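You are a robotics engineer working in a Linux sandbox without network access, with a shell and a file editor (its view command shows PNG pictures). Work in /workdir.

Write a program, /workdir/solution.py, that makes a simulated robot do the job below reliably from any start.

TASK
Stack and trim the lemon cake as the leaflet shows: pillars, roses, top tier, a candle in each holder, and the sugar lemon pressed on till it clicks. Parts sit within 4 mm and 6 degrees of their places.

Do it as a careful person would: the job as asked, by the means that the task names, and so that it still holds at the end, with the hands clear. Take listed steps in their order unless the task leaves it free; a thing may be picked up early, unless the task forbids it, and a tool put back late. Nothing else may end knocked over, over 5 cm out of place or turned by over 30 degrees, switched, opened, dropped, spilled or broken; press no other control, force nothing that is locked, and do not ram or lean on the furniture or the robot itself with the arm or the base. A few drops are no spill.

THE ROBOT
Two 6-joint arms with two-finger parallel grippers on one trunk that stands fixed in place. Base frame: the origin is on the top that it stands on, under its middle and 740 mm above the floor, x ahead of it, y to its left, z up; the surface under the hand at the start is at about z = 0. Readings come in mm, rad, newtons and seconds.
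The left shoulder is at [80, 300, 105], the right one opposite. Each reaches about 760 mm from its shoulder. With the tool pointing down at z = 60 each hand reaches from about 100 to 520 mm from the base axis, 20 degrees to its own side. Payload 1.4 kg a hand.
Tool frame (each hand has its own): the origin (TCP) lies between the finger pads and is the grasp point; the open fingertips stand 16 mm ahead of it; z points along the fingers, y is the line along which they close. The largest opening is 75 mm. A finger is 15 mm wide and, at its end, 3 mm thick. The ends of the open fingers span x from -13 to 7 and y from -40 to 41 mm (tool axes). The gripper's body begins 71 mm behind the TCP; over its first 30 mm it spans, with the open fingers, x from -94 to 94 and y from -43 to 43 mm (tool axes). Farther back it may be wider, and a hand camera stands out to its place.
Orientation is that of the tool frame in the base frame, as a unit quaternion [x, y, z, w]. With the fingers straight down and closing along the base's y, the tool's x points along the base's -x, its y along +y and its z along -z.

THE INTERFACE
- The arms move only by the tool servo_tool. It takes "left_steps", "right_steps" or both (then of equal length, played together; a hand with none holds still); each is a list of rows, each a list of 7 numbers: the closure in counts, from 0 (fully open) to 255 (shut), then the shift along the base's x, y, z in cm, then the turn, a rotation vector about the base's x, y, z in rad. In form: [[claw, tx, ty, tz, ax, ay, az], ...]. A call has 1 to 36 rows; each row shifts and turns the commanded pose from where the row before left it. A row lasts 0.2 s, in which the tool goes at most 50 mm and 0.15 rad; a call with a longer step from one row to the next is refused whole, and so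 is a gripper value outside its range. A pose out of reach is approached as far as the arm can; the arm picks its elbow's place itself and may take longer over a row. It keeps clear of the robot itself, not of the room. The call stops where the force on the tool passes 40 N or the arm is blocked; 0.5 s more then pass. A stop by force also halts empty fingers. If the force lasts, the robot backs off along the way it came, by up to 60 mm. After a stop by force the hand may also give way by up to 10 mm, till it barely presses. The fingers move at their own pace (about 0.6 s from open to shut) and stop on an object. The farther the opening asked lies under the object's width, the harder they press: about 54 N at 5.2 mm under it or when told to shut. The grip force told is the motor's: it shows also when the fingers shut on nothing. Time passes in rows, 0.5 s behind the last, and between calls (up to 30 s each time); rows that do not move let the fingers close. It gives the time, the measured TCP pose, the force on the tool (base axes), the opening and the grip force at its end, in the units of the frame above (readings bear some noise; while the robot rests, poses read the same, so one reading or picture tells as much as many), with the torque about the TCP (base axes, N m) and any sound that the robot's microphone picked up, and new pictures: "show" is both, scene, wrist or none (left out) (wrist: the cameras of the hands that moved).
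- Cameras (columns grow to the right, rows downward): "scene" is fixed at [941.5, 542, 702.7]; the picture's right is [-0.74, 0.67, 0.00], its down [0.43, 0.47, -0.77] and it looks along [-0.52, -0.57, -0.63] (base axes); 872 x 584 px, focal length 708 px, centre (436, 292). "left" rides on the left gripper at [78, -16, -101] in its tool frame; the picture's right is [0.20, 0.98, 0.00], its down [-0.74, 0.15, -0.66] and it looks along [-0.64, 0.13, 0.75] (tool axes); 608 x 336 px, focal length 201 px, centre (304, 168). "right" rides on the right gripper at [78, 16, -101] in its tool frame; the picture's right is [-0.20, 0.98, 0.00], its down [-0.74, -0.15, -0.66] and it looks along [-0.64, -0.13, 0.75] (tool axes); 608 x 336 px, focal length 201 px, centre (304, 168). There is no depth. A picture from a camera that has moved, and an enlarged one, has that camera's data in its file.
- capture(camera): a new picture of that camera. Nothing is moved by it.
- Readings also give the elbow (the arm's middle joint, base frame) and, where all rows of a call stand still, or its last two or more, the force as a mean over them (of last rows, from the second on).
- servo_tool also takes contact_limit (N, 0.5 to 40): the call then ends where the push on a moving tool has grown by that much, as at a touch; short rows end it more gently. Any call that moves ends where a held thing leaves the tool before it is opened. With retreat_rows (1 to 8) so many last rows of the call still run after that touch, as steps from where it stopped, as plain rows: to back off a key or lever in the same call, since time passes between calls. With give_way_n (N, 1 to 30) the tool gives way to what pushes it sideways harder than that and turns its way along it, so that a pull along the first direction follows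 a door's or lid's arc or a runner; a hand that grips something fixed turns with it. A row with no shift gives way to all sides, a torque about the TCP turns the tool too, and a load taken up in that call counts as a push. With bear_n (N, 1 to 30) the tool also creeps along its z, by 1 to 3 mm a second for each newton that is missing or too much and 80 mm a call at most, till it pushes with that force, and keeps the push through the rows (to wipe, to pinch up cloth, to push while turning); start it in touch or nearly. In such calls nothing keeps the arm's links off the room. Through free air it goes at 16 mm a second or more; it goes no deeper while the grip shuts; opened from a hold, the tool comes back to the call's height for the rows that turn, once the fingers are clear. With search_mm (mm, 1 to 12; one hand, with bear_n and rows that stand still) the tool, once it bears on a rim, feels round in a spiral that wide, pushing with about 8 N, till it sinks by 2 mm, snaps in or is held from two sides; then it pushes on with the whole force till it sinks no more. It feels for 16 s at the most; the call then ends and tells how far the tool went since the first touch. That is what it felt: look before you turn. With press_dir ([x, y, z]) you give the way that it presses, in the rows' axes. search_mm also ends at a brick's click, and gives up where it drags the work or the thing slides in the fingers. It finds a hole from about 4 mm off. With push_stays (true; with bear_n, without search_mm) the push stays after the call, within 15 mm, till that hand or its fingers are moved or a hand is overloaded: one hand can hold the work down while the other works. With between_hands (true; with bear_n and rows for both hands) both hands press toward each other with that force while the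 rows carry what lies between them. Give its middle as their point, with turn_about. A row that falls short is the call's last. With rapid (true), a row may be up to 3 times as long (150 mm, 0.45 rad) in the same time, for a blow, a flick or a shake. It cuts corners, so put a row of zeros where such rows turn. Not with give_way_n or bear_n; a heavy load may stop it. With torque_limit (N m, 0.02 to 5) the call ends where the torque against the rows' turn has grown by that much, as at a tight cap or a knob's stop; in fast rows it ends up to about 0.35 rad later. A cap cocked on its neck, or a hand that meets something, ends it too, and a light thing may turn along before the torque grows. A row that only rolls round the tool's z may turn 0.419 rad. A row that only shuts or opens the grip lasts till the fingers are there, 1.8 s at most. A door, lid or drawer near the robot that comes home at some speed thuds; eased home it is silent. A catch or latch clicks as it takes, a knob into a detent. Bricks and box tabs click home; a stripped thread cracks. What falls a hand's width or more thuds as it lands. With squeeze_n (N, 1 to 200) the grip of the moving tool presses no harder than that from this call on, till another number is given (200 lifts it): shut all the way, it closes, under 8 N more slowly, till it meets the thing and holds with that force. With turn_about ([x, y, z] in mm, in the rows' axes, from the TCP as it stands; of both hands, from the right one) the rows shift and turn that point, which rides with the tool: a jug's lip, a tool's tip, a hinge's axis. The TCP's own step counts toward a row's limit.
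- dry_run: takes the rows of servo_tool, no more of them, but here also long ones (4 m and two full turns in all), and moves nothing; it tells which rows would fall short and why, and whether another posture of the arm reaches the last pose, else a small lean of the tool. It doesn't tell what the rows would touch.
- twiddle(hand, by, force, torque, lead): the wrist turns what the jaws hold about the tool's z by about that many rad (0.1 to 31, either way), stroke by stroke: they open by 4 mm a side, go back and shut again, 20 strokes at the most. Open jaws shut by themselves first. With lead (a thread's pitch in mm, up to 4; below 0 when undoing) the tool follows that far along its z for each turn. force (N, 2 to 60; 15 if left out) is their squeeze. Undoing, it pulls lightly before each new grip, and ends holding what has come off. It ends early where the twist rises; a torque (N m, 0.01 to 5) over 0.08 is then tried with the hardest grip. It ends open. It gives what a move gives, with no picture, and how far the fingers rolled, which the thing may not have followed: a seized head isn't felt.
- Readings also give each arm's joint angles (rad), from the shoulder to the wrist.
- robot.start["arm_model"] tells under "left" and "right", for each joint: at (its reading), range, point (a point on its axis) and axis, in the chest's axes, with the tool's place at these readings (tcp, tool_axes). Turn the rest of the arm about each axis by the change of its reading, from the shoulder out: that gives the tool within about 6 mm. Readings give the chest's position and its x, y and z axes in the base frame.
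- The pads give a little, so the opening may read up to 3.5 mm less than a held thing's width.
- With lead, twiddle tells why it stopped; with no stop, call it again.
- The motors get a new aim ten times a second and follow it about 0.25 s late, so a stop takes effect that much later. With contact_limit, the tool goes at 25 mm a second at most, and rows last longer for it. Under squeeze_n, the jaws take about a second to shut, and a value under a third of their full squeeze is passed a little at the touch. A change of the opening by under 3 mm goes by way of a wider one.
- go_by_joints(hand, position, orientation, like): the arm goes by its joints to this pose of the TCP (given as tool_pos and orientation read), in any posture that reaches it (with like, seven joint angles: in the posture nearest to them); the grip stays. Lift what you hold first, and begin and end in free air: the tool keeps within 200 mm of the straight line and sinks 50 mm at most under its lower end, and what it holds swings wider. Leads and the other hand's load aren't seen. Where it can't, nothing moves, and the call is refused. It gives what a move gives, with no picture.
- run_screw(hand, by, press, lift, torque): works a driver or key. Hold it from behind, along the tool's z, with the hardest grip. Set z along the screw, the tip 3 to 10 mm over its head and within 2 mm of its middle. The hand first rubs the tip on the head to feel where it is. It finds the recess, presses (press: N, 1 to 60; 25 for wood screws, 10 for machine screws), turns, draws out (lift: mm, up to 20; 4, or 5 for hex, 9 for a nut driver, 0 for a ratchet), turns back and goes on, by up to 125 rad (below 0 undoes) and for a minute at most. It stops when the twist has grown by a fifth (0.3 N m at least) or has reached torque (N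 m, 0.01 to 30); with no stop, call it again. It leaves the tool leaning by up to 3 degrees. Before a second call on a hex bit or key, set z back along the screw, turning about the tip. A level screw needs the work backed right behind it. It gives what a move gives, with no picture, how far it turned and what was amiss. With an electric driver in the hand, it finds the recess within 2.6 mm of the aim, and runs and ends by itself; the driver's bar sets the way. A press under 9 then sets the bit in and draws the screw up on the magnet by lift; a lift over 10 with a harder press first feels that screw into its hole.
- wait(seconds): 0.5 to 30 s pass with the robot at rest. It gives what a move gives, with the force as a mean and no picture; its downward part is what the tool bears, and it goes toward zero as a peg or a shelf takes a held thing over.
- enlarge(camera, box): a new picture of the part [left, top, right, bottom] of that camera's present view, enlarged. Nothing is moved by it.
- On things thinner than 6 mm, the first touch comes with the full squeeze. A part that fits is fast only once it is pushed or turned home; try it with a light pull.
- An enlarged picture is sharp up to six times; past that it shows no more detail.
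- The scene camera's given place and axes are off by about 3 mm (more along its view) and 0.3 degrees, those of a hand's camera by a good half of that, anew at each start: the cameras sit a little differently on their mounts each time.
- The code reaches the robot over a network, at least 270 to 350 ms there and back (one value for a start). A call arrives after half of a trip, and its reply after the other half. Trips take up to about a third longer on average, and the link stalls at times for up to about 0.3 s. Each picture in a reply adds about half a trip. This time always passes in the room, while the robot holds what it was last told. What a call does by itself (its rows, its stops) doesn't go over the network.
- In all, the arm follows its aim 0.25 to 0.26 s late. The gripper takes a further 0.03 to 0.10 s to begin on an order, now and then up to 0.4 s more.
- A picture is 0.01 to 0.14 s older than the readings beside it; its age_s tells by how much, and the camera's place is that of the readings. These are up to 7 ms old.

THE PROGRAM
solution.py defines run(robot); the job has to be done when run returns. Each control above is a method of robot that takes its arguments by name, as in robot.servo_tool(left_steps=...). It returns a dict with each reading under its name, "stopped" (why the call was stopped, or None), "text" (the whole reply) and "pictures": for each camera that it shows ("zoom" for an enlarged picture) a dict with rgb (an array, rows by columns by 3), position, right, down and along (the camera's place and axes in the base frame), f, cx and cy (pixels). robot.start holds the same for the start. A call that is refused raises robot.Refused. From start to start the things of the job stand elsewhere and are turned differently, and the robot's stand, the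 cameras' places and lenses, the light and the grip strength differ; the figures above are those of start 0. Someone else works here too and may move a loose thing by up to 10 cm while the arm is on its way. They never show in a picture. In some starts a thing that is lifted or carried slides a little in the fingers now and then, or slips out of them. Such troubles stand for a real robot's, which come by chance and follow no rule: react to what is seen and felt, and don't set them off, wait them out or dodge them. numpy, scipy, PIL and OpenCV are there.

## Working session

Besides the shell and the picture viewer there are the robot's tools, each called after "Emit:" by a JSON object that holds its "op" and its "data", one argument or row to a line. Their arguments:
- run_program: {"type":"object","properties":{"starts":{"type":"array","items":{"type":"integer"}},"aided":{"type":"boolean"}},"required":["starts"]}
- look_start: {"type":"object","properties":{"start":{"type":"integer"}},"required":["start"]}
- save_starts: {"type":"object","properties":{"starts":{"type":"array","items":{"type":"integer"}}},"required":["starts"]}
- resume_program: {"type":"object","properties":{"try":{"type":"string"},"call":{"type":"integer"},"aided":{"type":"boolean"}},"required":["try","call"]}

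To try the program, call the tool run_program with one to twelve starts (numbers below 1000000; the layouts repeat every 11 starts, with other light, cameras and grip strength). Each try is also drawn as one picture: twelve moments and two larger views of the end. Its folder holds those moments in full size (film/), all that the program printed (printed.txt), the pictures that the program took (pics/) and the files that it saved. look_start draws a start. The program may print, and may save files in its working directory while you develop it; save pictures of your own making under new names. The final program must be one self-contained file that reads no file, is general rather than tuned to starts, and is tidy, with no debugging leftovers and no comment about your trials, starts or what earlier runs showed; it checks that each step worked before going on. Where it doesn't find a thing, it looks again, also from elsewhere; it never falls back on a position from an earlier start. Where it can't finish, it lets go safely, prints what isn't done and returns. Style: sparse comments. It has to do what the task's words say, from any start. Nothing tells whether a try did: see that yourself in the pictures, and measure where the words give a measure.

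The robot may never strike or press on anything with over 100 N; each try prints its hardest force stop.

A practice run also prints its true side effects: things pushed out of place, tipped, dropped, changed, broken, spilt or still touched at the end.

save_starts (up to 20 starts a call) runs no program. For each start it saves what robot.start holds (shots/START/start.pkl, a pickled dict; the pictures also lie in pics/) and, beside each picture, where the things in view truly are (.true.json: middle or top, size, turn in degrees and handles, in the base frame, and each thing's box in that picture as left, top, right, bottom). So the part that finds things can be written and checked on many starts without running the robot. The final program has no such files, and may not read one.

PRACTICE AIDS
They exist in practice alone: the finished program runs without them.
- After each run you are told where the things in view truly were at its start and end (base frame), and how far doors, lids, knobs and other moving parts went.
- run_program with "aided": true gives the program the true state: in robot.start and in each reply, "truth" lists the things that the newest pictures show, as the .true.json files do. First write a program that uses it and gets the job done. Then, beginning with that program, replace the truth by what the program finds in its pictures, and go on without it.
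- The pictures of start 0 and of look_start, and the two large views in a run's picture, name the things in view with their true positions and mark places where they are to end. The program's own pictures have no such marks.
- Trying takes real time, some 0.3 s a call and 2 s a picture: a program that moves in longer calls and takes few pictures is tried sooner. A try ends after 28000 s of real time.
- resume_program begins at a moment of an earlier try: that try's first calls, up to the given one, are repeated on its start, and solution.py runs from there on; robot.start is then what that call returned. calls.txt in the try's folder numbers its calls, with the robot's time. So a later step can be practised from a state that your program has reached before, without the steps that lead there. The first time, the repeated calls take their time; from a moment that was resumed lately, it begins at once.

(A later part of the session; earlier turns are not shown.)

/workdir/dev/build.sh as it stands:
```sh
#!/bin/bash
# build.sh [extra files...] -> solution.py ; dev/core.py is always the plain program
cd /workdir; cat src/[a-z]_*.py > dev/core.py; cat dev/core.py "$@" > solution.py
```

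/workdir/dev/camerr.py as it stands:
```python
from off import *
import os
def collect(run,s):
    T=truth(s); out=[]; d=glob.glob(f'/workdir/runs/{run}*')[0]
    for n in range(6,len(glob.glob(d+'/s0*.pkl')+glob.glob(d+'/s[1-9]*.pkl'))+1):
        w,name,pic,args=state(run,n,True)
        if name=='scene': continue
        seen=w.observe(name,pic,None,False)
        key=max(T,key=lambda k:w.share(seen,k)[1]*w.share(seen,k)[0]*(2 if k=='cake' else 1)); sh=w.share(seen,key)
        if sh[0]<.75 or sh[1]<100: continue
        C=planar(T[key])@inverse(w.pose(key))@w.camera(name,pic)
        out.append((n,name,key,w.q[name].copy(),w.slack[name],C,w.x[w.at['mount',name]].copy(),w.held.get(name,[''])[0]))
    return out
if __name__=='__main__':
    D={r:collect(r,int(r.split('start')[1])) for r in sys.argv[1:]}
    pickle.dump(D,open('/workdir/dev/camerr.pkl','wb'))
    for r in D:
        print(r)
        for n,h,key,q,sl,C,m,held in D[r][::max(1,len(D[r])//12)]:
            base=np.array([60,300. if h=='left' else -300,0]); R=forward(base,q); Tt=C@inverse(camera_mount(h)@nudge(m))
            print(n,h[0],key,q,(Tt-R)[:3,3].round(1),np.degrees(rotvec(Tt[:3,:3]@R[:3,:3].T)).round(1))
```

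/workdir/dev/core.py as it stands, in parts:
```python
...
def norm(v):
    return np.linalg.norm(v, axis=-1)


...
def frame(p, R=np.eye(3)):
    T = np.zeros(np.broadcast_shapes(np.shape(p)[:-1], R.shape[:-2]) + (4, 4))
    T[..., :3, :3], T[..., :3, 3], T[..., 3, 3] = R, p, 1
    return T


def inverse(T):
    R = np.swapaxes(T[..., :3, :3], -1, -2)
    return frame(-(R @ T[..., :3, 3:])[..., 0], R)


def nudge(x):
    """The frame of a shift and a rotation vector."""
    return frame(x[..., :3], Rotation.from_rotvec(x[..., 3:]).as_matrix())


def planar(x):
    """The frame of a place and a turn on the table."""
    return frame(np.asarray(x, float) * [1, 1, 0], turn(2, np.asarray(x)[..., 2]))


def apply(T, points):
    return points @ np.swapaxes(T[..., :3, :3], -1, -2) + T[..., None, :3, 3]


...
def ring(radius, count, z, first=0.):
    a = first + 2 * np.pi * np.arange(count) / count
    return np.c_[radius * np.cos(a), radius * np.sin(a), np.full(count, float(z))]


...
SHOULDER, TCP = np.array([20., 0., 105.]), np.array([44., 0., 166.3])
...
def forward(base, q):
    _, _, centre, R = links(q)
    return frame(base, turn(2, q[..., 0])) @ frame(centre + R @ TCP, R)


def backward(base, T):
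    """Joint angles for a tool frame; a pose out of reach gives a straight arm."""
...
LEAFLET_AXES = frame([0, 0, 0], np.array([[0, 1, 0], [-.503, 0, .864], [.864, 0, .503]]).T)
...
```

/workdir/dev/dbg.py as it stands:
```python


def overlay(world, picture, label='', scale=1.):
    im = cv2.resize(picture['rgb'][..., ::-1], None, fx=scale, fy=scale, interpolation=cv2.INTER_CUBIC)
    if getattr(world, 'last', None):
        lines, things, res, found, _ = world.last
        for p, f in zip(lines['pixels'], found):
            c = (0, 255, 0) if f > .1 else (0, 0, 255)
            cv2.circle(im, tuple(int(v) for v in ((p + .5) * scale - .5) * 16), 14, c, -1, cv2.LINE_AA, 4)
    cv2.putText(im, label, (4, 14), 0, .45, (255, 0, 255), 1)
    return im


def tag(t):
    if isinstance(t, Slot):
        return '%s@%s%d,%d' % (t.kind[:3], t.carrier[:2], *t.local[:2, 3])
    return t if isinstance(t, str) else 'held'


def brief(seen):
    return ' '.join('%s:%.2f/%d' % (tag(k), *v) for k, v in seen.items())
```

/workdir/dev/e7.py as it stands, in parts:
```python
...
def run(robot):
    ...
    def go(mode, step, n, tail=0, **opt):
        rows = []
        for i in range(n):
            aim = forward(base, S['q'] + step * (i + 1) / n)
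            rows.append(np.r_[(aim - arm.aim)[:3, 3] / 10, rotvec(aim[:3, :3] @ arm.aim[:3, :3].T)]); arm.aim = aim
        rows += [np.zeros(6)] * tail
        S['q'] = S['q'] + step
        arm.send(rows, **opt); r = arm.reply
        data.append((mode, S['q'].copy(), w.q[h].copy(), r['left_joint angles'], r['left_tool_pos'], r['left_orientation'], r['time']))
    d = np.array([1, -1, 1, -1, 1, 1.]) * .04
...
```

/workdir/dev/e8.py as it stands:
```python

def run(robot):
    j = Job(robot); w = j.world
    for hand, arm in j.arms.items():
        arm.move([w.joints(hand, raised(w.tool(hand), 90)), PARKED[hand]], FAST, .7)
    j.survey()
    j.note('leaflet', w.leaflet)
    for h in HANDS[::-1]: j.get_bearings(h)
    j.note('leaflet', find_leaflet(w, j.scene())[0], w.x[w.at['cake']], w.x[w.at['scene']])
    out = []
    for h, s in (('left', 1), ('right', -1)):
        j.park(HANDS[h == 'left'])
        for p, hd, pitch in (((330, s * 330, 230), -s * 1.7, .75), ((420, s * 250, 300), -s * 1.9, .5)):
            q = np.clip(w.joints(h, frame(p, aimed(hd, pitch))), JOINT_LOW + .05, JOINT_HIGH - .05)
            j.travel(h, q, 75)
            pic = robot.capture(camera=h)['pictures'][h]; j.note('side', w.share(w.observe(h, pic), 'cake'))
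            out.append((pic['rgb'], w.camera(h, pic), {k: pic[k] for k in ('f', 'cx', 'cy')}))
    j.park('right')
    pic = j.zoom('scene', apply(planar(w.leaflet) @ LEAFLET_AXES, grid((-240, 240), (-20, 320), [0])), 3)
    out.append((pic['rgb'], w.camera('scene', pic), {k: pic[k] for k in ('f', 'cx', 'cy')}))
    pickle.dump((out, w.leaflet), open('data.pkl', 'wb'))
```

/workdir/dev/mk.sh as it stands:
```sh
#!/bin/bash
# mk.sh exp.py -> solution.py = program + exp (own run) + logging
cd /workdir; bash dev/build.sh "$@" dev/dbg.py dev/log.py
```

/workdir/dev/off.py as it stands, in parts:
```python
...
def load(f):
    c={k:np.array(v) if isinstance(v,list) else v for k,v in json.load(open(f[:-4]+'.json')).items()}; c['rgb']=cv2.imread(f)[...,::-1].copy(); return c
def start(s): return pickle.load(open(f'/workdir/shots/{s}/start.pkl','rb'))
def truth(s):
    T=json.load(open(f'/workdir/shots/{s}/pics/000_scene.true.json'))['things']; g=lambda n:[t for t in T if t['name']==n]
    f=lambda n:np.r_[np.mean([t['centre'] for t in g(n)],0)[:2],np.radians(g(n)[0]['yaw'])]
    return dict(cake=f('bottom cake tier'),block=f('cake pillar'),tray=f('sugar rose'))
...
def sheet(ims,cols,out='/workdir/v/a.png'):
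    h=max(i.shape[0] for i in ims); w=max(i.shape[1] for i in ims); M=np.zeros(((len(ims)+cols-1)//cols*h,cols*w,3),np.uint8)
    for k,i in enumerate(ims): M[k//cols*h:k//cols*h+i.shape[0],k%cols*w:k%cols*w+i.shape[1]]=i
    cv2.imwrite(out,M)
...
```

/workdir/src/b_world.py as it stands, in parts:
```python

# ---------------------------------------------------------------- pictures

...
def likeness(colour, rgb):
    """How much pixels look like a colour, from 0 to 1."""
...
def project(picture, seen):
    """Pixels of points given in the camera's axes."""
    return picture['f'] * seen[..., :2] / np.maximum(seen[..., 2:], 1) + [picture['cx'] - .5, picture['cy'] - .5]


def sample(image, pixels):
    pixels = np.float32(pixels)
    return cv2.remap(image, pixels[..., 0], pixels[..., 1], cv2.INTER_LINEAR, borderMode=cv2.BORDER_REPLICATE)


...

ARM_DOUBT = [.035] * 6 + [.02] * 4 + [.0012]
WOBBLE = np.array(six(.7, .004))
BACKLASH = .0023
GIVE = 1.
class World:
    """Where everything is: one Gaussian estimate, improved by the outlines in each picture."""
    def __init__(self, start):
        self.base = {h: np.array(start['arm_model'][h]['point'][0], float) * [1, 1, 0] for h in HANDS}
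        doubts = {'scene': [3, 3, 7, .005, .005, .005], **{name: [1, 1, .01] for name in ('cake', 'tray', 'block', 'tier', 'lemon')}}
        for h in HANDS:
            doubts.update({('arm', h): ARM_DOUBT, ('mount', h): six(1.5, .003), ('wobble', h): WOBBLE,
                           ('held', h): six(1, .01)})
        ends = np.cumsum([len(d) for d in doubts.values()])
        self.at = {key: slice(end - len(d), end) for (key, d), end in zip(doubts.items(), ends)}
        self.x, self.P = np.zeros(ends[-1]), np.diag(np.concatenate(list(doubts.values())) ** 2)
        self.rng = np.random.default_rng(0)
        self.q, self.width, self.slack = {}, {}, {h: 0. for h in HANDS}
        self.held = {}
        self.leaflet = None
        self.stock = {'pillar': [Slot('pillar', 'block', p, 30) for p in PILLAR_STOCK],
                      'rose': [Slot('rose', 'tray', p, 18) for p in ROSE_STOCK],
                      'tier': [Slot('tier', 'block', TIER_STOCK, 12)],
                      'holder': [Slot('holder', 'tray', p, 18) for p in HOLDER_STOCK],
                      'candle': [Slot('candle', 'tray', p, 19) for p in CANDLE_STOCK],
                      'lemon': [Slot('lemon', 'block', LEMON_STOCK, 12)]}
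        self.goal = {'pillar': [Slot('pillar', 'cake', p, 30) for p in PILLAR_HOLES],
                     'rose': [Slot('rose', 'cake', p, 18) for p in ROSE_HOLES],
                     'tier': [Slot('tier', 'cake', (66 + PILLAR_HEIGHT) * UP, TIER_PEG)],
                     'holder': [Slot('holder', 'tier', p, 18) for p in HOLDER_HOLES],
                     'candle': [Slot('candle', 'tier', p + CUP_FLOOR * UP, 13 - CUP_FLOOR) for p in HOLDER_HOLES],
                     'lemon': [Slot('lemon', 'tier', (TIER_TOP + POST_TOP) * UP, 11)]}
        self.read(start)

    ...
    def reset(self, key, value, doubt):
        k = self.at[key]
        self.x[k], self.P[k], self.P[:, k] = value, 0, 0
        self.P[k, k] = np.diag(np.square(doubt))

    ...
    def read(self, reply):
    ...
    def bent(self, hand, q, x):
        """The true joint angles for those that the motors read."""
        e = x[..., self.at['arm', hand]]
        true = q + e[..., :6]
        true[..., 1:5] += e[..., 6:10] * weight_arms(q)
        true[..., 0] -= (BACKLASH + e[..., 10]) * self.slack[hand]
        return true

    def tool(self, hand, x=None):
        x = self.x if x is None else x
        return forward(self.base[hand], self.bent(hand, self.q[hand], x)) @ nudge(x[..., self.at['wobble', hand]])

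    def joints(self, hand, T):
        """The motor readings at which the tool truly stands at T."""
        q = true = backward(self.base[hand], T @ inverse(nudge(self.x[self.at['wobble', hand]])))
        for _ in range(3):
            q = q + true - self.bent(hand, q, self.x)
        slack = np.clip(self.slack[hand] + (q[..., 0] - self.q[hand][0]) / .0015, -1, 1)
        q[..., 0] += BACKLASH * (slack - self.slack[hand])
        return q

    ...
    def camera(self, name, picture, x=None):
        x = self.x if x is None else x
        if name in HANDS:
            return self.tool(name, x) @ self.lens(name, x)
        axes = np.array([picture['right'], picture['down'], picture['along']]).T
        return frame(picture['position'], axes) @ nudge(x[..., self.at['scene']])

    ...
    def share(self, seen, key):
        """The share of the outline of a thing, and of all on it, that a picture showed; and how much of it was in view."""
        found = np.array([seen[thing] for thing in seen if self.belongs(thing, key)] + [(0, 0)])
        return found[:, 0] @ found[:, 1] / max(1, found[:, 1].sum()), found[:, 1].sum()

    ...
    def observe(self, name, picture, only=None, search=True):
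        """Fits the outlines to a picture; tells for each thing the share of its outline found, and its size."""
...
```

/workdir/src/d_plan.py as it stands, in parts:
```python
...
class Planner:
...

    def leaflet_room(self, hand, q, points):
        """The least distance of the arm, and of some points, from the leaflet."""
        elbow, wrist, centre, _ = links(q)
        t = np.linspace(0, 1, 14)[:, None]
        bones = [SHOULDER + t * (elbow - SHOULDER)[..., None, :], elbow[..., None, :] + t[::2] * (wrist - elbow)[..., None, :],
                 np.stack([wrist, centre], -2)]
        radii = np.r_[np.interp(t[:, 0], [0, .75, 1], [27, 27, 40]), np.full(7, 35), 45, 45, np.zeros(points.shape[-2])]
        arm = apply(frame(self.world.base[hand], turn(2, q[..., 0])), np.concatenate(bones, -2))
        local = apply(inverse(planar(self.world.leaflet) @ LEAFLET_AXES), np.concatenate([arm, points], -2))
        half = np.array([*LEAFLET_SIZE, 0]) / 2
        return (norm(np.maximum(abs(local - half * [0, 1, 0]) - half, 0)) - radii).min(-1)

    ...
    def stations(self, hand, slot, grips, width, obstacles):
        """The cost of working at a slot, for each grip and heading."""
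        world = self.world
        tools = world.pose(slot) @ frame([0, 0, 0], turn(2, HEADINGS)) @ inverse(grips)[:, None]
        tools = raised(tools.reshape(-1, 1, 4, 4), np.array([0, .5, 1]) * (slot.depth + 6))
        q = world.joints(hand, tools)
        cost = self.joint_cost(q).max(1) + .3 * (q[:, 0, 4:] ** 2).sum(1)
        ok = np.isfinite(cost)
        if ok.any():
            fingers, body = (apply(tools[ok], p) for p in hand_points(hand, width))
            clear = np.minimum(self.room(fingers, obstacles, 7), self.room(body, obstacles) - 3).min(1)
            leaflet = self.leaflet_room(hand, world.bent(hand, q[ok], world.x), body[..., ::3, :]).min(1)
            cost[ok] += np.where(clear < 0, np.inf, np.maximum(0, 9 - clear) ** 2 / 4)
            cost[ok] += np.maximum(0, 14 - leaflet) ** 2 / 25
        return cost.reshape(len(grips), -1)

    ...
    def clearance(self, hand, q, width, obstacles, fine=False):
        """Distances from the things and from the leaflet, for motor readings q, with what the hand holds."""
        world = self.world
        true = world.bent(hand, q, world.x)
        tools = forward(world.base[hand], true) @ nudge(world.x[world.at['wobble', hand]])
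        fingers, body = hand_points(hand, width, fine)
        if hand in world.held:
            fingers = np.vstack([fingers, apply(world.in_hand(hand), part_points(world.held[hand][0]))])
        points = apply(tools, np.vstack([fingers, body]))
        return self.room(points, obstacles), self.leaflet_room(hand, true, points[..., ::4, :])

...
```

```bash
cd /workdir/dev; cat > t.py <<'EOF'
from off import *
ims=[]
for s in (5,3,2,0,1,4,6,7):
    S=start(s); p=S['pictures']['scene']; w=World(S); V=inverse(w.camera('scene',p))
    c=project(p,apply(V,np.array([[60,300,30.]])))[0]; k=3.5
    M=np.array([[k,0,150-k*c[0]],[0,k,170-k*c[1]]]); im=cv2.warpAffine(p['rgb'][...,::-1].copy(),M,(300,300),flags=cv2.INTER_CUBIC)
    for z in (10,45):
        u=project(p,apply(V,ring(33,24,z)+[60,300,0]))@M[:,:2].T+M[:,2]; cv2.polylines(im,[u.astype(int)],True,(0,0,255),1)
    cv2.putText(im,str(s),(4,14),0,.5,(255,0,255),1); ims.append(im)
    j=np.array(S['left_joint angles'])[[0,1,3,4,5,6]]; print(s,S['left_joint angles'],w.q['left'].round(3),S['left_elbow'],S['left_tool_pos'])
sheet(ims,4)
D=pickle.load(open('/workdir/runs/010_start0/data.pkl','rb')); print(np.round(D[5][2],3),D[5][3])
EOF
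python t.py
```

```text
5 [0.007, 0.435, 0.0, 1.354, 1.384, 1.567, 0.007] [-0.01  0.44  1.35  1.39 -0.   -0.01] [192.1, 294.2, 344.8] [391.9, 296.6, 111.3]
3 [0.007, 0.44, 0.0, 1.319, 1.396, 1.569, 0.007] [-0.01  0.44  1.32  1.4  -0.   -0.01] [191.2, 297.1, 346.8] [396.9, 297.0, 117.5]
2 [-1.018, 0.389, 0.0, 1.395, 1.349, 1.58, -1.014] [1.02 0.39 1.39 1.35 0.01 1.01] [121.9, 400.8, 349.1] [211.4, 619.1, 116.1]
0 [0.007, 0.44, 0.0, 1.319, 1.398, 1.567, 0.007] [-0.01  0.44  1.32  1.4  -0.   -0.01] [193.1, 299.8, 344.0] [396.4, 296.7, 117.4]
1 [-0.798, 0.079, 0.0, 1.792, 1.271, 1.58, -0.798] [0.8  0.08 1.79 1.27 0.01 0.8 ] [90.9, 327.5, 368.5] [219.4, 510.1, 112.9]
4 [0.007, 0.442, 0.0, 1.319, 1.391, 1.566, 0.007] [-0.01  0.44  1.32  1.39 -0.01 -0.01] [192.6, 299.9, 343.3] [398.1, 296.7, 116.2]
6 [0.007, 0.44, 0.0, 1.321, 1.398, 1.567, 0.007] [-0.01  0.44  1.32  1.4  -0.   -0.01] [192.5, 295.3, 343.3] [396.3, 296.9, 117.2]
7 [0.007, 0.44, 0.0, 1.318, 1.398, 1.566, 0.005] [-0.01  0.44  1.32  1.4  -0.01 -0.01] [191.0, 298.4, 345.5] [397.0, 296.5, 117.4]
[ 0.16  0.09  1.53  0.84 -0.31  0.35] [-0.162, 0.086, 0.0, 1.527, 0.836, 1.262, -0.351]
```

View /workdir/v/a.png

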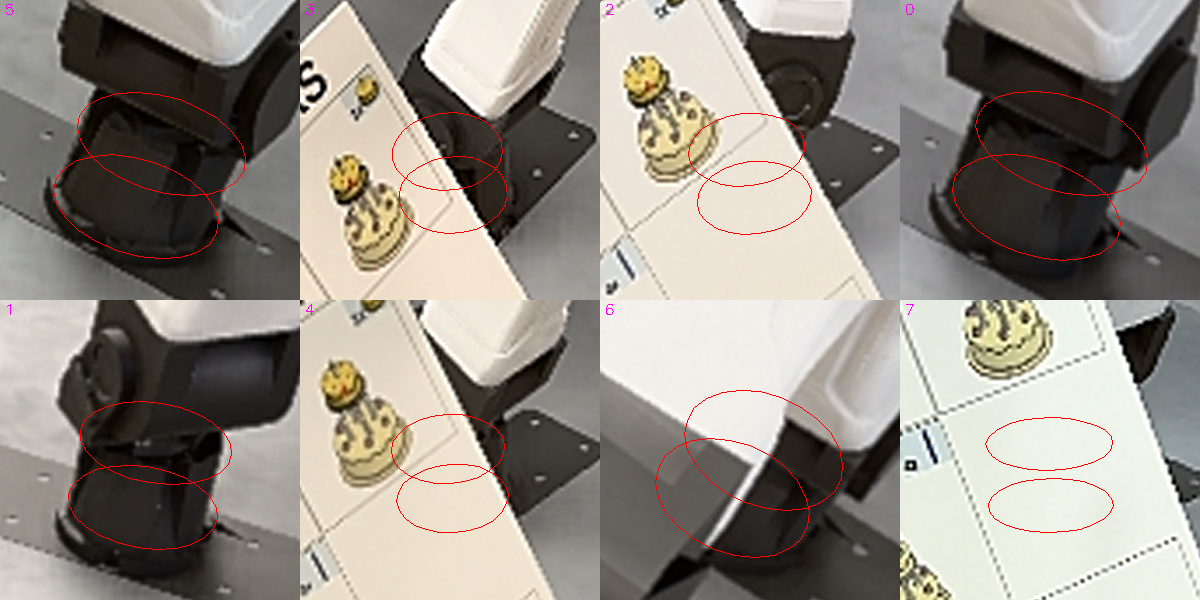

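```bash
cd /workdir
python - <<'EOF'
p='src/b_world.py'; s=open(p).read()
s=s.replace("ARM_DOUBT = [.035] * 6 + [.02] * 4 + [.0012]","ARM_DOUBT = [.004, .008, .008, .045, .015, .045] + [.018] * 4 + [.001]")
s=s.replace("doubts.update({('arm', h): ARM_DOUBT, ","doubts.update({('arm', h): ARM_DOUBT, ('foot', h): [4, 4, 2, .007, .007, .001], ")
s=s.replace('''    def tool(self, hand, x=None):
        x = self.x if x is None else x
        return forward(self.base[hand], self.bent(hand, self.q[hand], x)) @ nudge(x[..., self.at['wobble', hand]])
''','''    def foot(self, hand, x):
        """Where the arm seems to stand: its readings are shifted so that the wrist's offsets hardly move the TCP."""
        wrist = x[..., self.at['arm', hand]][..., 3:6]
        return frame(self.base[hand] + wrist @ WRIST_SHIFT) @ nudge(x[..., self.at['foot', hand]])

    def tool(self, hand, x=None, q=None):
        """The true tool frame, now or at other motor readings."""
        x = self.x if x is None else x
        q = self.q[hand] if q is None else q
        return self.foot(hand, x) @ forward(np.zeros(3), self.bent(hand, q, x)) @ nudge(x[..., self.at['wobble', hand]])
''')
s=s.replace("q = true = backward(self.base[hand], T @ inverse(nudge(self.x[self.at['wobble', hand]])))","wobble = nudge(self.x[self.at['wobble', hand]])\n        q = true = backward(np.zeros(3), inverse(self.foot(hand, self.x)) @ T @ inverse(wobble))")
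s=s.replace("BACKLASH = .0023","WRIST_SHIFT = np.array([[240., 0, 0], [0, -166, 0], [0, -44, 0]])\nBACKLASH = .0023")
open(p,'w').write(s)
EOF
bash dev/build.sh; cd dev; cat > t.py <<'EOF'
from off import *
q=np.array([0,.44,1.32,1.39,0,0]); print(((forward(np.zeros(3),q+1e-4*np.eye(6))-forward(np.zeros(3),q))[:,:3,3]*1e4).round())
ims=[]
for s in range(20):
    S=start(s); w=World(S); T=truth(s); o=f'{s} cam {np.round(S["pictures"]["scene"]["position"])} '
    for k in T: w.reset(k,T[k],[.3,.3,.004])
    w.reset('lemon',[7,-1.3,0],[1,1,.01])
    w.observe('scene',S['pictures']['scene']); sc=w.x[w.at['scene']]*[1,1,1,57,57,57]
    for h,key in (('left','tray'),('right','block')):
        seen=w.observe(h,S['pictures'][h]); o+='| %s %.2f/%d %s '%(h[0],*w.share(seen,key),(w.x[w.at['arm',h]][3:6]*57).round(1))
    print(o,sc.round(1))
    p=S['pictures']['scene']; V=inverse(w.camera('scene',p))
    if p['position'][1]>300:
        g=np.stack(np.meshgrid(np.arange(120,0,-.6),np.arange(180,420,.6)[::-1],indexing='xy'),-1)
        im=sample(p['rgb'][...,::-1].copy(),project(p,apply(V,np.dstack([g,np.full(g.shape[:2],3.)]))))
        im=np.uint8(255*(im/255)**.6); im[:,100,2]=255; im[200,:,2]=255; cv2.putText(im,'%d %.1f'%(s,w.x[w.at['arm','left']][3]*240),(4,14),0,.5,(255,0,255),1); ims.append(im)
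sheet(ims,6)
EOF
python t.py
```

```text
[[  -0.  338.    0.]
 [  12.    0. -318.]
 [-227.    0. -206.]
 [-240.    0.   46.]
 [   0.  166.    0.]
 [   0.   44.   -0.]]
0 cam [942. 542. 703.] | l 0.85/411 [ 0.4 -0.8  2. ] | r 0.89/343 [-1.1 -2.1 -1.2]  [-2.   1.4  3.2  0.1  0.4 -0.2]
1 cam [1123.  552.  746.] | l 0.55/231 [ 3.3 -0.9 -0.8] | r 0.90/357 [0.6 0.1 1.2]  [ 1.  -1.3 -4.   0.1  0.1 -0.3]
2 cam [ 820. -434.  859.] | l 0.69/279 [-1.4 -1.5  3.7] | r 0.91/275 [ 0.8 -0.4  1.8]  [-0.5 -3.9  0.1  0.   0.1 -0.2]
3 cam [ 906. -662. 1233.] | l 0.84/401 [0.9 2.5 0.7] | r 0.90/415 [-1.2 -0.2  1.4]  [ 1.2 -0.3  3.5  0.1 -0.2 -0.3]
4 cam [ 890. -498.  876.] | l 0.91/398 [ 2.8 -2.1 -0.6] | r 0.91/345 [ 2.7  0.1 -0.5]  [ 1.2  0.9  4.5 -0.  -0.2 -0.1]
5 cam [974. 556. 733.] | l 0.90/338 [-2.6  0.3  1.5] | r 0.91/356 [ 3.6 -0.5 -2.4]  [-1.1  4.5 -1.9  0.1  0.1 -0.1]
6 cam [865. 370. 864.] | l 0.88/396 [-0.7  0.5  1.3] | r 0.92/359 [ 1.  -1.1  1.2]  [-3.5 -2.8  0.4 -0.3 -0.  -0.4]
7 cam [1069. -605.  652.] | l 0.83/371 [ 0.8 -0.5 -3.1] | r 0.89/322 [-1.4  1.9 -2.1]  [-1.5 -0.2  2.3  0.   0.1  0. ]
8 cam [ 971. -567.  804.] | l 0.88/385 [-0.6 -0.6  1.4] | r 0.90/379 [ 1.8 -0.2 -1.3]  [ 0.1 -6.3 -1.3 -0.1 -0.1 -0.2]
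9 cam [ 980. -738. 1165.] | l 0.88/330 [ 2.4  0.4 -2.6] | r 0.87/357 [2.1 0.4 0.8]  [ 0.9  5.2 -2.2  0.  -0.   0. ]
10 cam [1114.  946. 1396.] | l 0.89/337 [ 1.8  1.  -0.4] | r 0.92/453 [ 1.1  0.5 -4.2]  [ 1.8 -2.6  1.6 -0.1  0.  -0.2]
11 cam [ 900. -666. 1196.] | l 0.86/413 [ 0.3 -0.8  1.7] | r 0.93/341 [-1.  -2.1 -1.3]  [-0.7  2.6 -4.  -0.2 -0.   0.1]
12 cam [1109.  648. 1209.] | l 0.57/227 [ 3.1 -0.9 -0.4] | r 0.89/360 [0.4 0.1 1.3]  [ 2.  -5.3 -0.9  0.  -0.1 -0.3]
13 cam [847. 856. 733.] | l 0.71/278 [-1.3 -1.7  4.1] | r 0.91/273 [ 0.8 -0.3  2.1]  [-3.  -3.4  0.7 -0.   0.   0.1]
14 cam [1016.  493.  691.] | l 0.87/403 [1.  2.5 1. ] | r 0.91/423 [-1.4 -0.2  1.3]  [-1.9  2.2  1.4  0.6 -0.  -0.4]
15 cam [1076. -542.  687.] | l 0.91/399 [ 2.6 -2.  -0.8] | r 0.91/349 [ 2.8 -0.1 -0.3]  [ 1.  -3.3  1.2 -0.3 -0.5  0. ]
16 cam [ 888.  -51. 1056.] | l 0.89/338 [-2.9  0.5  1.6] | r 0.90/364 [ 3.7 -0.3 -2.5]  [-5.3  2.1 -2.2  0.2 -0.  -0.2]
17 cam [1295.  662.  776.] | l 0.87/392 [-0.8  0.5  1.3] | r 0.92/358 [ 1.3 -1.4  1.3]  [-1.8 -1.8 -0.7  0.  -0.2  0.2]
18 cam [ 756. -603.  873.] | l 0.87/371 [ 0.8 -0.6 -3.5] | r 0.90/321 [-1.6  1.8 -1.6]  [-0.9  1.2 -1.5  0.1 -0.2 -0.2]
19 cam [838. 519. 780.] | l 0.90/379 [-0.6 -0.6  1.9] | r 0.92/379 [ 1.7 -0.1 -1.2]  [-5.1 -3.1 -2.3 -0.2  0.3  0.2]
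```

View /workdir/v/a.png

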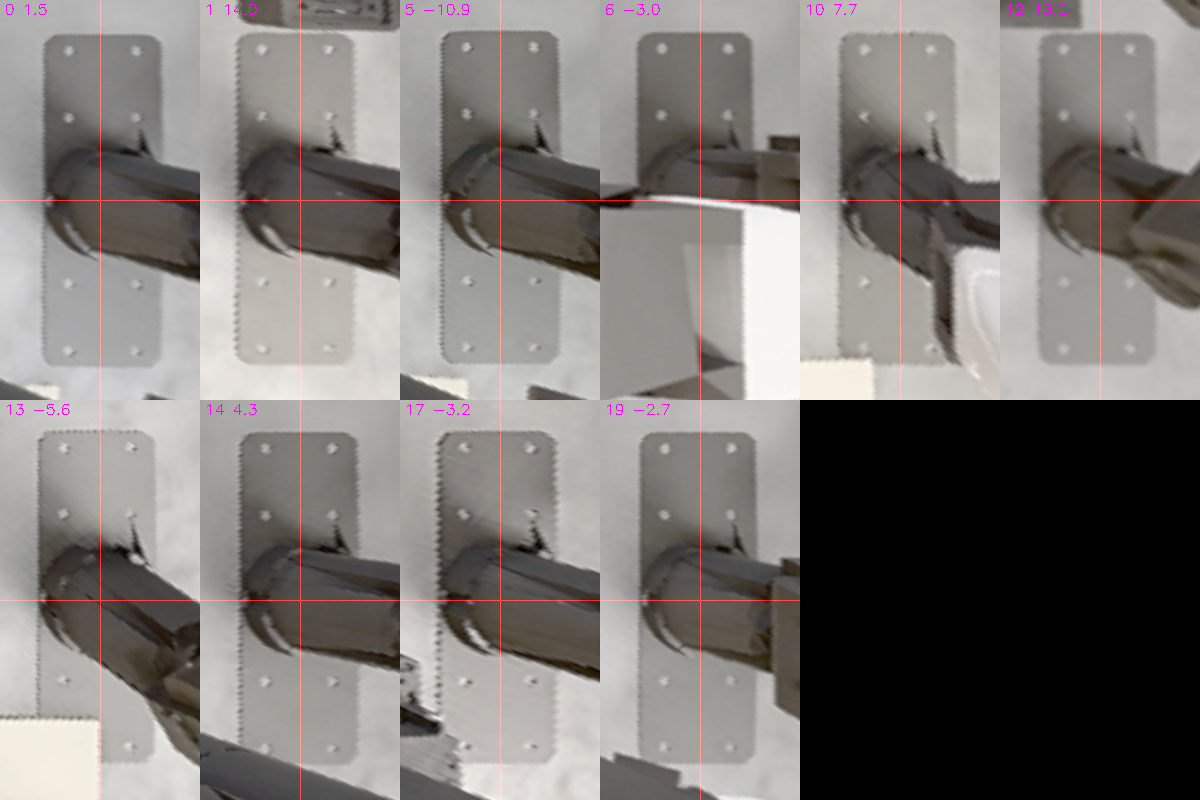

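```bash
cd /workdir && python - <<'EOF'
p='src/d_plan.py'; s=open(p).read()
s=s.replace('''    def leaflet_room(self, hand, q, points):
        """The least distance of the arm, and of some points, from the leaflet."""
''','''    def leaflet_room(self, hand, tools, points):
        """The least distance of the arm, and of some points, from the leaflet."""
        q = backward(self.world.base[hand], tools)
''')
s=s.replace("self.leaflet_room(hand, world.bent(hand, q[ok], world.x), body[..., ::3, :])","self.leaflet_room(hand, tools[ok], body[..., ::3, :])")
s=s.replace('''        true = world.bent(hand, q, world.x)
        tools = forward(world.base[hand], true) @ nudge(world.x[world.at['wobble', hand]])
''','''        tools = world.tool(hand, q=q)
''')
s=s.replace("self.leaflet_room(hand, true, points","self.leaflet_room(hand, tools, points")
open(p,'w').write(s)
p='src/b_world.py'; s=open(p).read()
s=s.replace("WRIST_SHIFT = np.array([[240., 0, 0],","WRIST_SHIFT = np.array([[255., 0, 0],")
open(p,'w').write(s)
EOF
bash dev/mk.sh dev/e8.py
```

```text
(no output)
```

Emit:
{"op": "run_program", "data": {
  "starts": [5]
}}

```text
start 5: the program ran to its end; ended at 73 s after 29 calls; force stops 0; side effects: none; picture: runs/013_start5/film.png
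truly, at the start (base frame, mm): bottom cake tier middle [487.0, -89.0, 33.0], turned 75.0 degrees; cake pillar middle [461.0, -340.0, 49.0], turned 92.0 degrees; cake pillar middle [459.0, -285.0, 49.0], turned 92.0 degrees; cake pillar middle [401.0, -343.0, 49.0], turned 92.0 degrees; cake pillar middle [399.0, -288.0, 49.0], turned 92.0 degrees; sugar rose middle [517.0, 211.0, 25.0], turned 77.0 degrees; sugar rose middle [532.0, 279.0, 25.0], turned 77.0 degrees; sugar rose middle [548.0, 347.0, 25.0], turned 77.0 degrees; sugar rose middle [468.0, 222.0, 25.0], turned 77.0 degrees; sugar rose middle [484.0, 290.0, 25.0], turned 77.0 degrees; sugar rose middle [499.0, 358.0, 25.0], turned 77.0 degrees; top cake tier middle [475.0, -445.0, 82.0], turned 92.0 degrees; candle holder middle [414.0, 221.0, 22.0], turned 77.0 degrees; cake candle middle [365.0, 232.0, 38.0], turned 77.0 degrees; candle holder middle [426.0, 275.0, 22.0], turned 77.0 degrees; cake candle middle [377.0, 286.0, 38.0], turned 77.0 degrees
truly, at the end (base frame, mm): bottom cake tier middle [487.0, -89.0, 33.0], turned 75.0 degrees; cake pillar middle [461.0, -340.0, 49.0], turned 92.0 degrees; cake pillar middle [459.0, -285.0, 49.0], turned 92.0 degrees; cake pillar middle [401.0, -343.0, 49.0], turned 92.0 degrees; cake pillar middle [399.0, -288.0, 49.0], turned 92.0 degrees; sugar rose middle [517.0, 211.0, 25.0], turned 77.0 degrees; sugar rose middle [532.0, 279.0, 25.0], turned 77.0 degrees; sugar rose middle [548.0, 347.0, 25.0], turned 77.0 degrees; sugar rose middle [468.0, 222.0, 25.0], turned 77.0 degrees; sugar rose middle [484.0, 290.0, 25.0], turned 77.0 degrees; sugar rose middle [499.0, 358.0, 25.0], turned 77.0 degrees; top cake tier middle [475.0, -445.0, 82.0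], turned 92.0 degrees; candle holder middle [414.0, 221.0, 22.0], turned 77.0 degrees; cake candle middle [365.0, 232.0, 38.0], turned 77.0 degrees; candle holder middle [426.0, 275.0, 22.0], turned 77.0 degrees; cake candle middle [377.0, 286.0, 38.0], turned 77.0 degrees
real 138 s
```

```bash
cd /workdir && cat runs/013_start5/log.txt | grep -v travel | tail -22; cd dev; cat > t.py <<'EOF'
from off import *
out,L=pickle.load(open('/workdir/runs/013_start5/data.pkl','rb')); ims=[]
for rgb,C,p in out[:4]:
    im=rgb[...,::-1].copy(); V=inverse(C)
    t=np.linspace(0,1,50)[:,None]; c=np.array([[-210,0,0],[210,0,0],[210,297,0],[-210,297,0.]])
    P=apply(V@planar(L)@LEAFLET_AXES,np.vstack([a+t*(b-a) for a,b in zip(c,np.roll(c,1,0))])); P=P[P[:,2]>5]
    for u in project(p,P): cv2.circle(im,(int(u[0]),int(u[1])),1,(0,0,255),-1)
    ims.append(im[::-1,::-1])
sheet(ims,2,'/workdir/v/b.png')
EOF
python t.py
```

```text
   7     7   obs 4 scene 0.9
   7     7 pin tier 0.81 227.00 [ 1.32 -0.89  0.  ]
   8     7   obs 5 scene 0.1
   8     7 pin lemon 1.00 40.00 [ 7.15 -1.43 -0.  ]
   8     7 leaflet [270.   -13.3    0.11]
  10    23   obs 6 right 6.7
  10    23 bearings right block [  0.89 496.  ]
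  12    27   obs 7 right 3.7
  12    27 bearings right cake [  0.93 154.  ]
  15    34   obs 8 left 2.3
  15    34 bearings left tray [  0.89 578.  ]
  17    38   obs 9 left 4.7
  17    38 bearings left cake [  0.92 143.  ]
  18    38 leaflet [276.7   -8.     0.12] [485.99 -91.58   1.31] [ 1.62  2.62  0.89  0.   -0.    0.  ]
  20    45   obs 10 left 3.7
  20    45 side [ 0.62 47.  ]
  22    48   obs 11 left 2.2
  22    48 side [ 0.73 49.  ]
  25    61   obs 12 right 4.1
  25    61 side [ 0.75 60.  ]
  27    65   obs 13 right 8.6
  27    65 side [ 0.79 63.  ]
```

View /workdir/v/b.png

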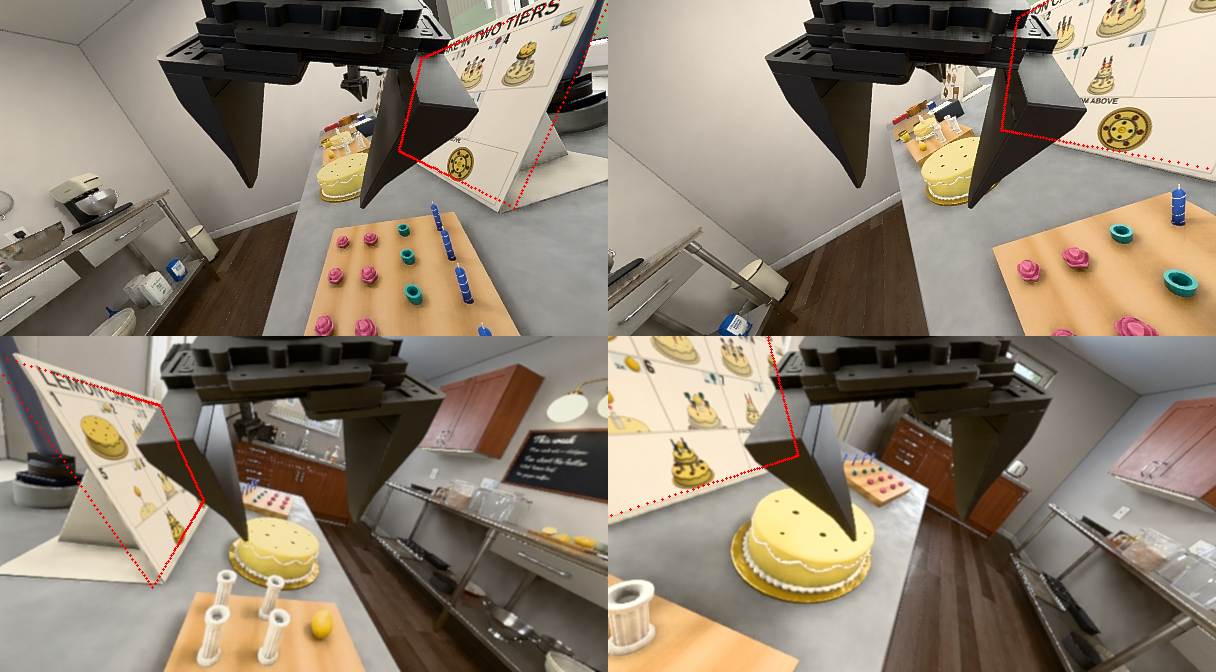

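```bash
cd /workdir/dev; cat > t.py <<'EOF'
from off import *
out,L=pickle.load(open('/workdir/runs/013_start5/data.pkl','rb')); ims=[]; L=np.array([276.7,-8,.12])
for i,box,k in ((0,(0,110,150,336),2.6),(2,(420,70,608,336),2.25),(4,(400,0,872,584),1.02)):
    rgb,C,p=out[i]; V=inverse(C)
    im=cv2.resize(rgb[box[1]:box[3],box[0]:box[2],::-1],None,fx=k,fy=k,interpolation=cv2.INTER_CUBIC)
    t=np.linspace(0,1,30)[:,None]; c=np.array([[-210,0,0],[210,0,0],[210,297,0],[-210,297,0.]])
    P=apply(V@planar(L)@LEAFLET_AXES,np.vstack([a+t*(b-a) for a,b in zip(c,np.roll(c,1,0))])); P=P[P[:,2]>5]
    for u in (project(p,P)+.5-box[:2])*k: cv2.circle(im,(int(u[0]),int(u[1])),1,(0,0,255),-1)
    ims.append(im)
sheet(ims,3,'/workdir/v/b.png'); print([i.shape for i in ims])
EOF
python t.py
```

```text
[(588, 390, 3), (598, 423, 3), (596, 481, 3)]
```

View /workdir/v/b.png

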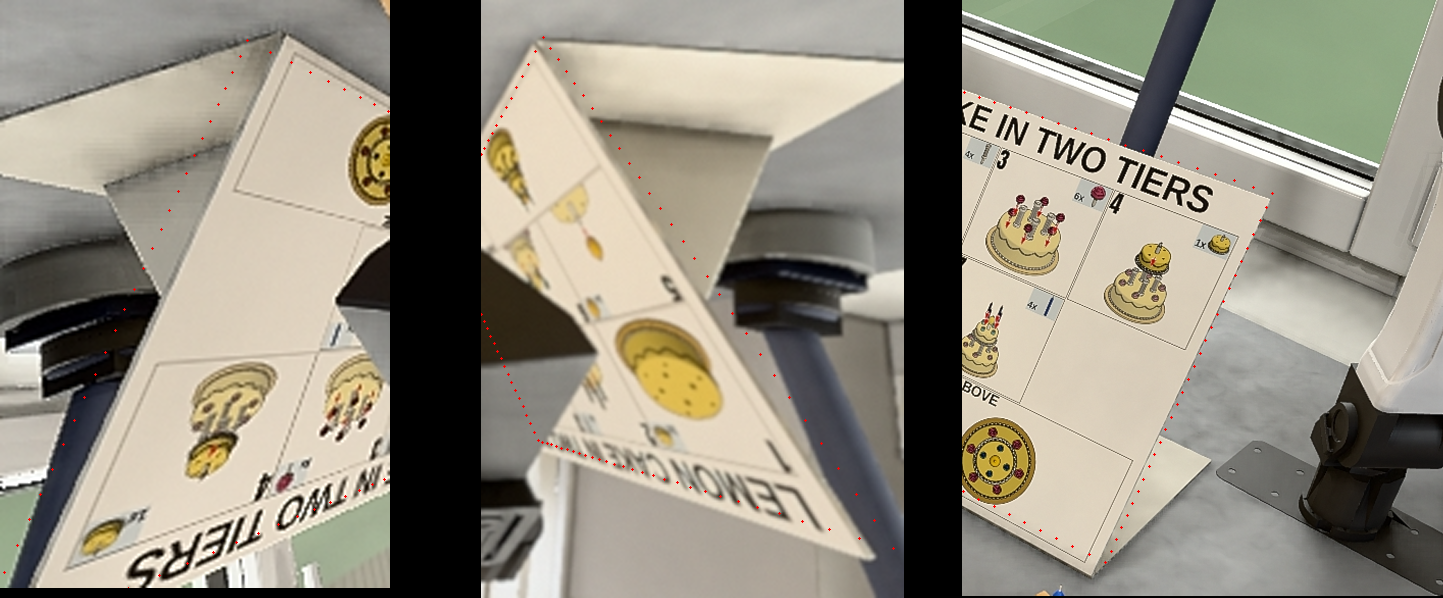

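```bash
cd /workdir/dev; cat > t.py <<'EOF'
from off import *
from scipy.optimize import least_squares
out,L=pickle.load(open('/workdir/runs/013_start5/data.pkl','rb'))
cv=lambda u,box,k,ox:(np.array(u)-[ox,0])/k+box-.5
A=lambda u:(0,cv(u,(0,110),2.6,0)); B=lambda u:(2,cv(u,(420,70),2.25,481)); S=lambda u:(4,cv(u,(400,0),1.02,962))
pts=[(A((287,37)),(1,0)),(B((535,43)),(-1,0)),(B((874,557)),(-1,1)),(B((543,455)),(1,1)),(S((1270,199)),(1,1)),(S((1092,575)),(1,0))]
edg=[(A((160,297)),(1,0),(1,1)),(A((32,585)),(1,0),(1,1)),(B((482,133)),(-1,0),(1,0)),(S((962,97)),(-1,1),(1,1)),(S((962,510)),(-1,0),(1,0))]
def P(p,i,c):
    X=planar(p[:3])@np.array([-c[1]*p[5]*np.cos(p[3]),c[0]*p[4]/2,p[6]+c[1]*p[5]*np.sin(p[3]),1]); return project(out[i][2],apply(inverse(out[i][1]),X[None,:3]))[0]
def res(p):
    r=[P(p,i,c)-u for (i,u),c in pts]
    for (i,u),a,b in edg:
        a,b=P(p,i,a),P(p,i,b); d=(b-a)/norm(b-a); r.append([(u-a)@[d[1],-d[0]]])
    return np.concatenate(r+[[(p[6]-2)/1]])
f=least_squares(res,[277,-8,.12,1.05,420,297,2]); print(f.x,np.degrees(f.x[2:4]),f.fun)
EOF
python t.py
```

```text
[290.71  -7.04   0.09   1.03 417.11 302.02   0.75] [ 5.34 58.89] [-0.73 -1.96 -2.87 -2.03  0.77 -3.08 -7.51 -6.92 -1.55 -1.28 -1.14 -0.64 -0.19  2.37  1.49 -4.85 -3.65 -1.25]
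```

```bash
cd /workdir/dev; sed -i 's/(B((543,455)),(1,1)),//; s/^edg=\[/edg=[(B((543,455)),(-1,1),(1,1)),/' t.py; cat >> t.py <<'EOF'
f=least_squares(lambda p:res(np.r_[p[:3],np.pi/3,420,297,p[3]]),[277,-8,.12,2]); print(f.x,np.degrees(f.x[2]),f.fun)
rgb,C,p=out[4]; u,v=np.meshgrid(np.arange(-220,220,.5),np.arange(310,-10,-.5))
Tm=frame([0,0,f.x[3]])@planar(f.x[:3])@LEAFLET_AXES
im=sample(rgb,project(p,apply(inverse(C)@Tm,np.dstack([u,v,0*u]))))
r=np.float32(im); y=np.clip(((r[...,0]+r[...,1])/2-r[...,2])/(r.max(-1)+20)-.2,0,.3)*likeness('yellow',r)
n,lab,st,cen=cv2.connectedComponentsWithStats(np.uint8(cv2.GaussianBlur(np.float32(y),(0,0),6)>.03)); o=im[...,::-1].copy()
for k in range(1,n):
    m=(lab==k)*y
    if m.sum()>30:
        cu,cv_=(m*u).sum()/m.sum(),(m*v).sum()/m.sum(); a,b=2*np.sqrt((m*(u-cu)**2).sum()/m.sum()),2*np.sqrt((m*(v-cv_)**2).sum()/m.sum())
        print('(%.0f, %.0f, %.0f, %.0f),'%(cu,cv_,a,b),int(m.sum())); cv2.ellipse(o,(int((cu+220)*2),int((310-cv_)*2)),(int(2*a),int(2*b)),0,0,360,(0,0,255))
cv2.rectangle(o,(20,26),(860,620),(255,0,0)); cv2.imwrite('/workdir/v/b.png',o)
EOF
python t.py
```

```text
[291.36  -7.82   0.08   1.04 422.71 300.22   2.19] [ 4.85 59.55] [-0.06 -2.39 -1.18 -2.84 -0.4  -1.54 -0.57  1.33 -0.2   0.81  3.62 -1.46  0.17  1.23 -4.32 -3.72  0.19]
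[288.36  -7.47   0.08   2.99] 4.394344307462282 [-0.43 -1.44  1.73 -1.33 -2.5  -3.14 -1.79  3.75 -0.01 -1.23  3.95 -1.94 -0.76 -0.64 -3.23 -6.31  0.99]
(-114, 260, 7, 6), 150
(191, 259, 7, 6), 147
(-155, 217, 39, 30), 4033
(151, 218, 18, 35), 738
(50, 207, 30, 20), 632
(-52, 207, 28, 19), 706
(-114, 171, 6, 7), 162
(49, 116, 18, 24), 392
(-52, 118, 21, 26), 629
(-154, 135, 7, 8), 185
(-154, 101, 27, 9), 327
(-104, 36, 26, 33), 2183
(100, 43, 33, 33), 2957
```

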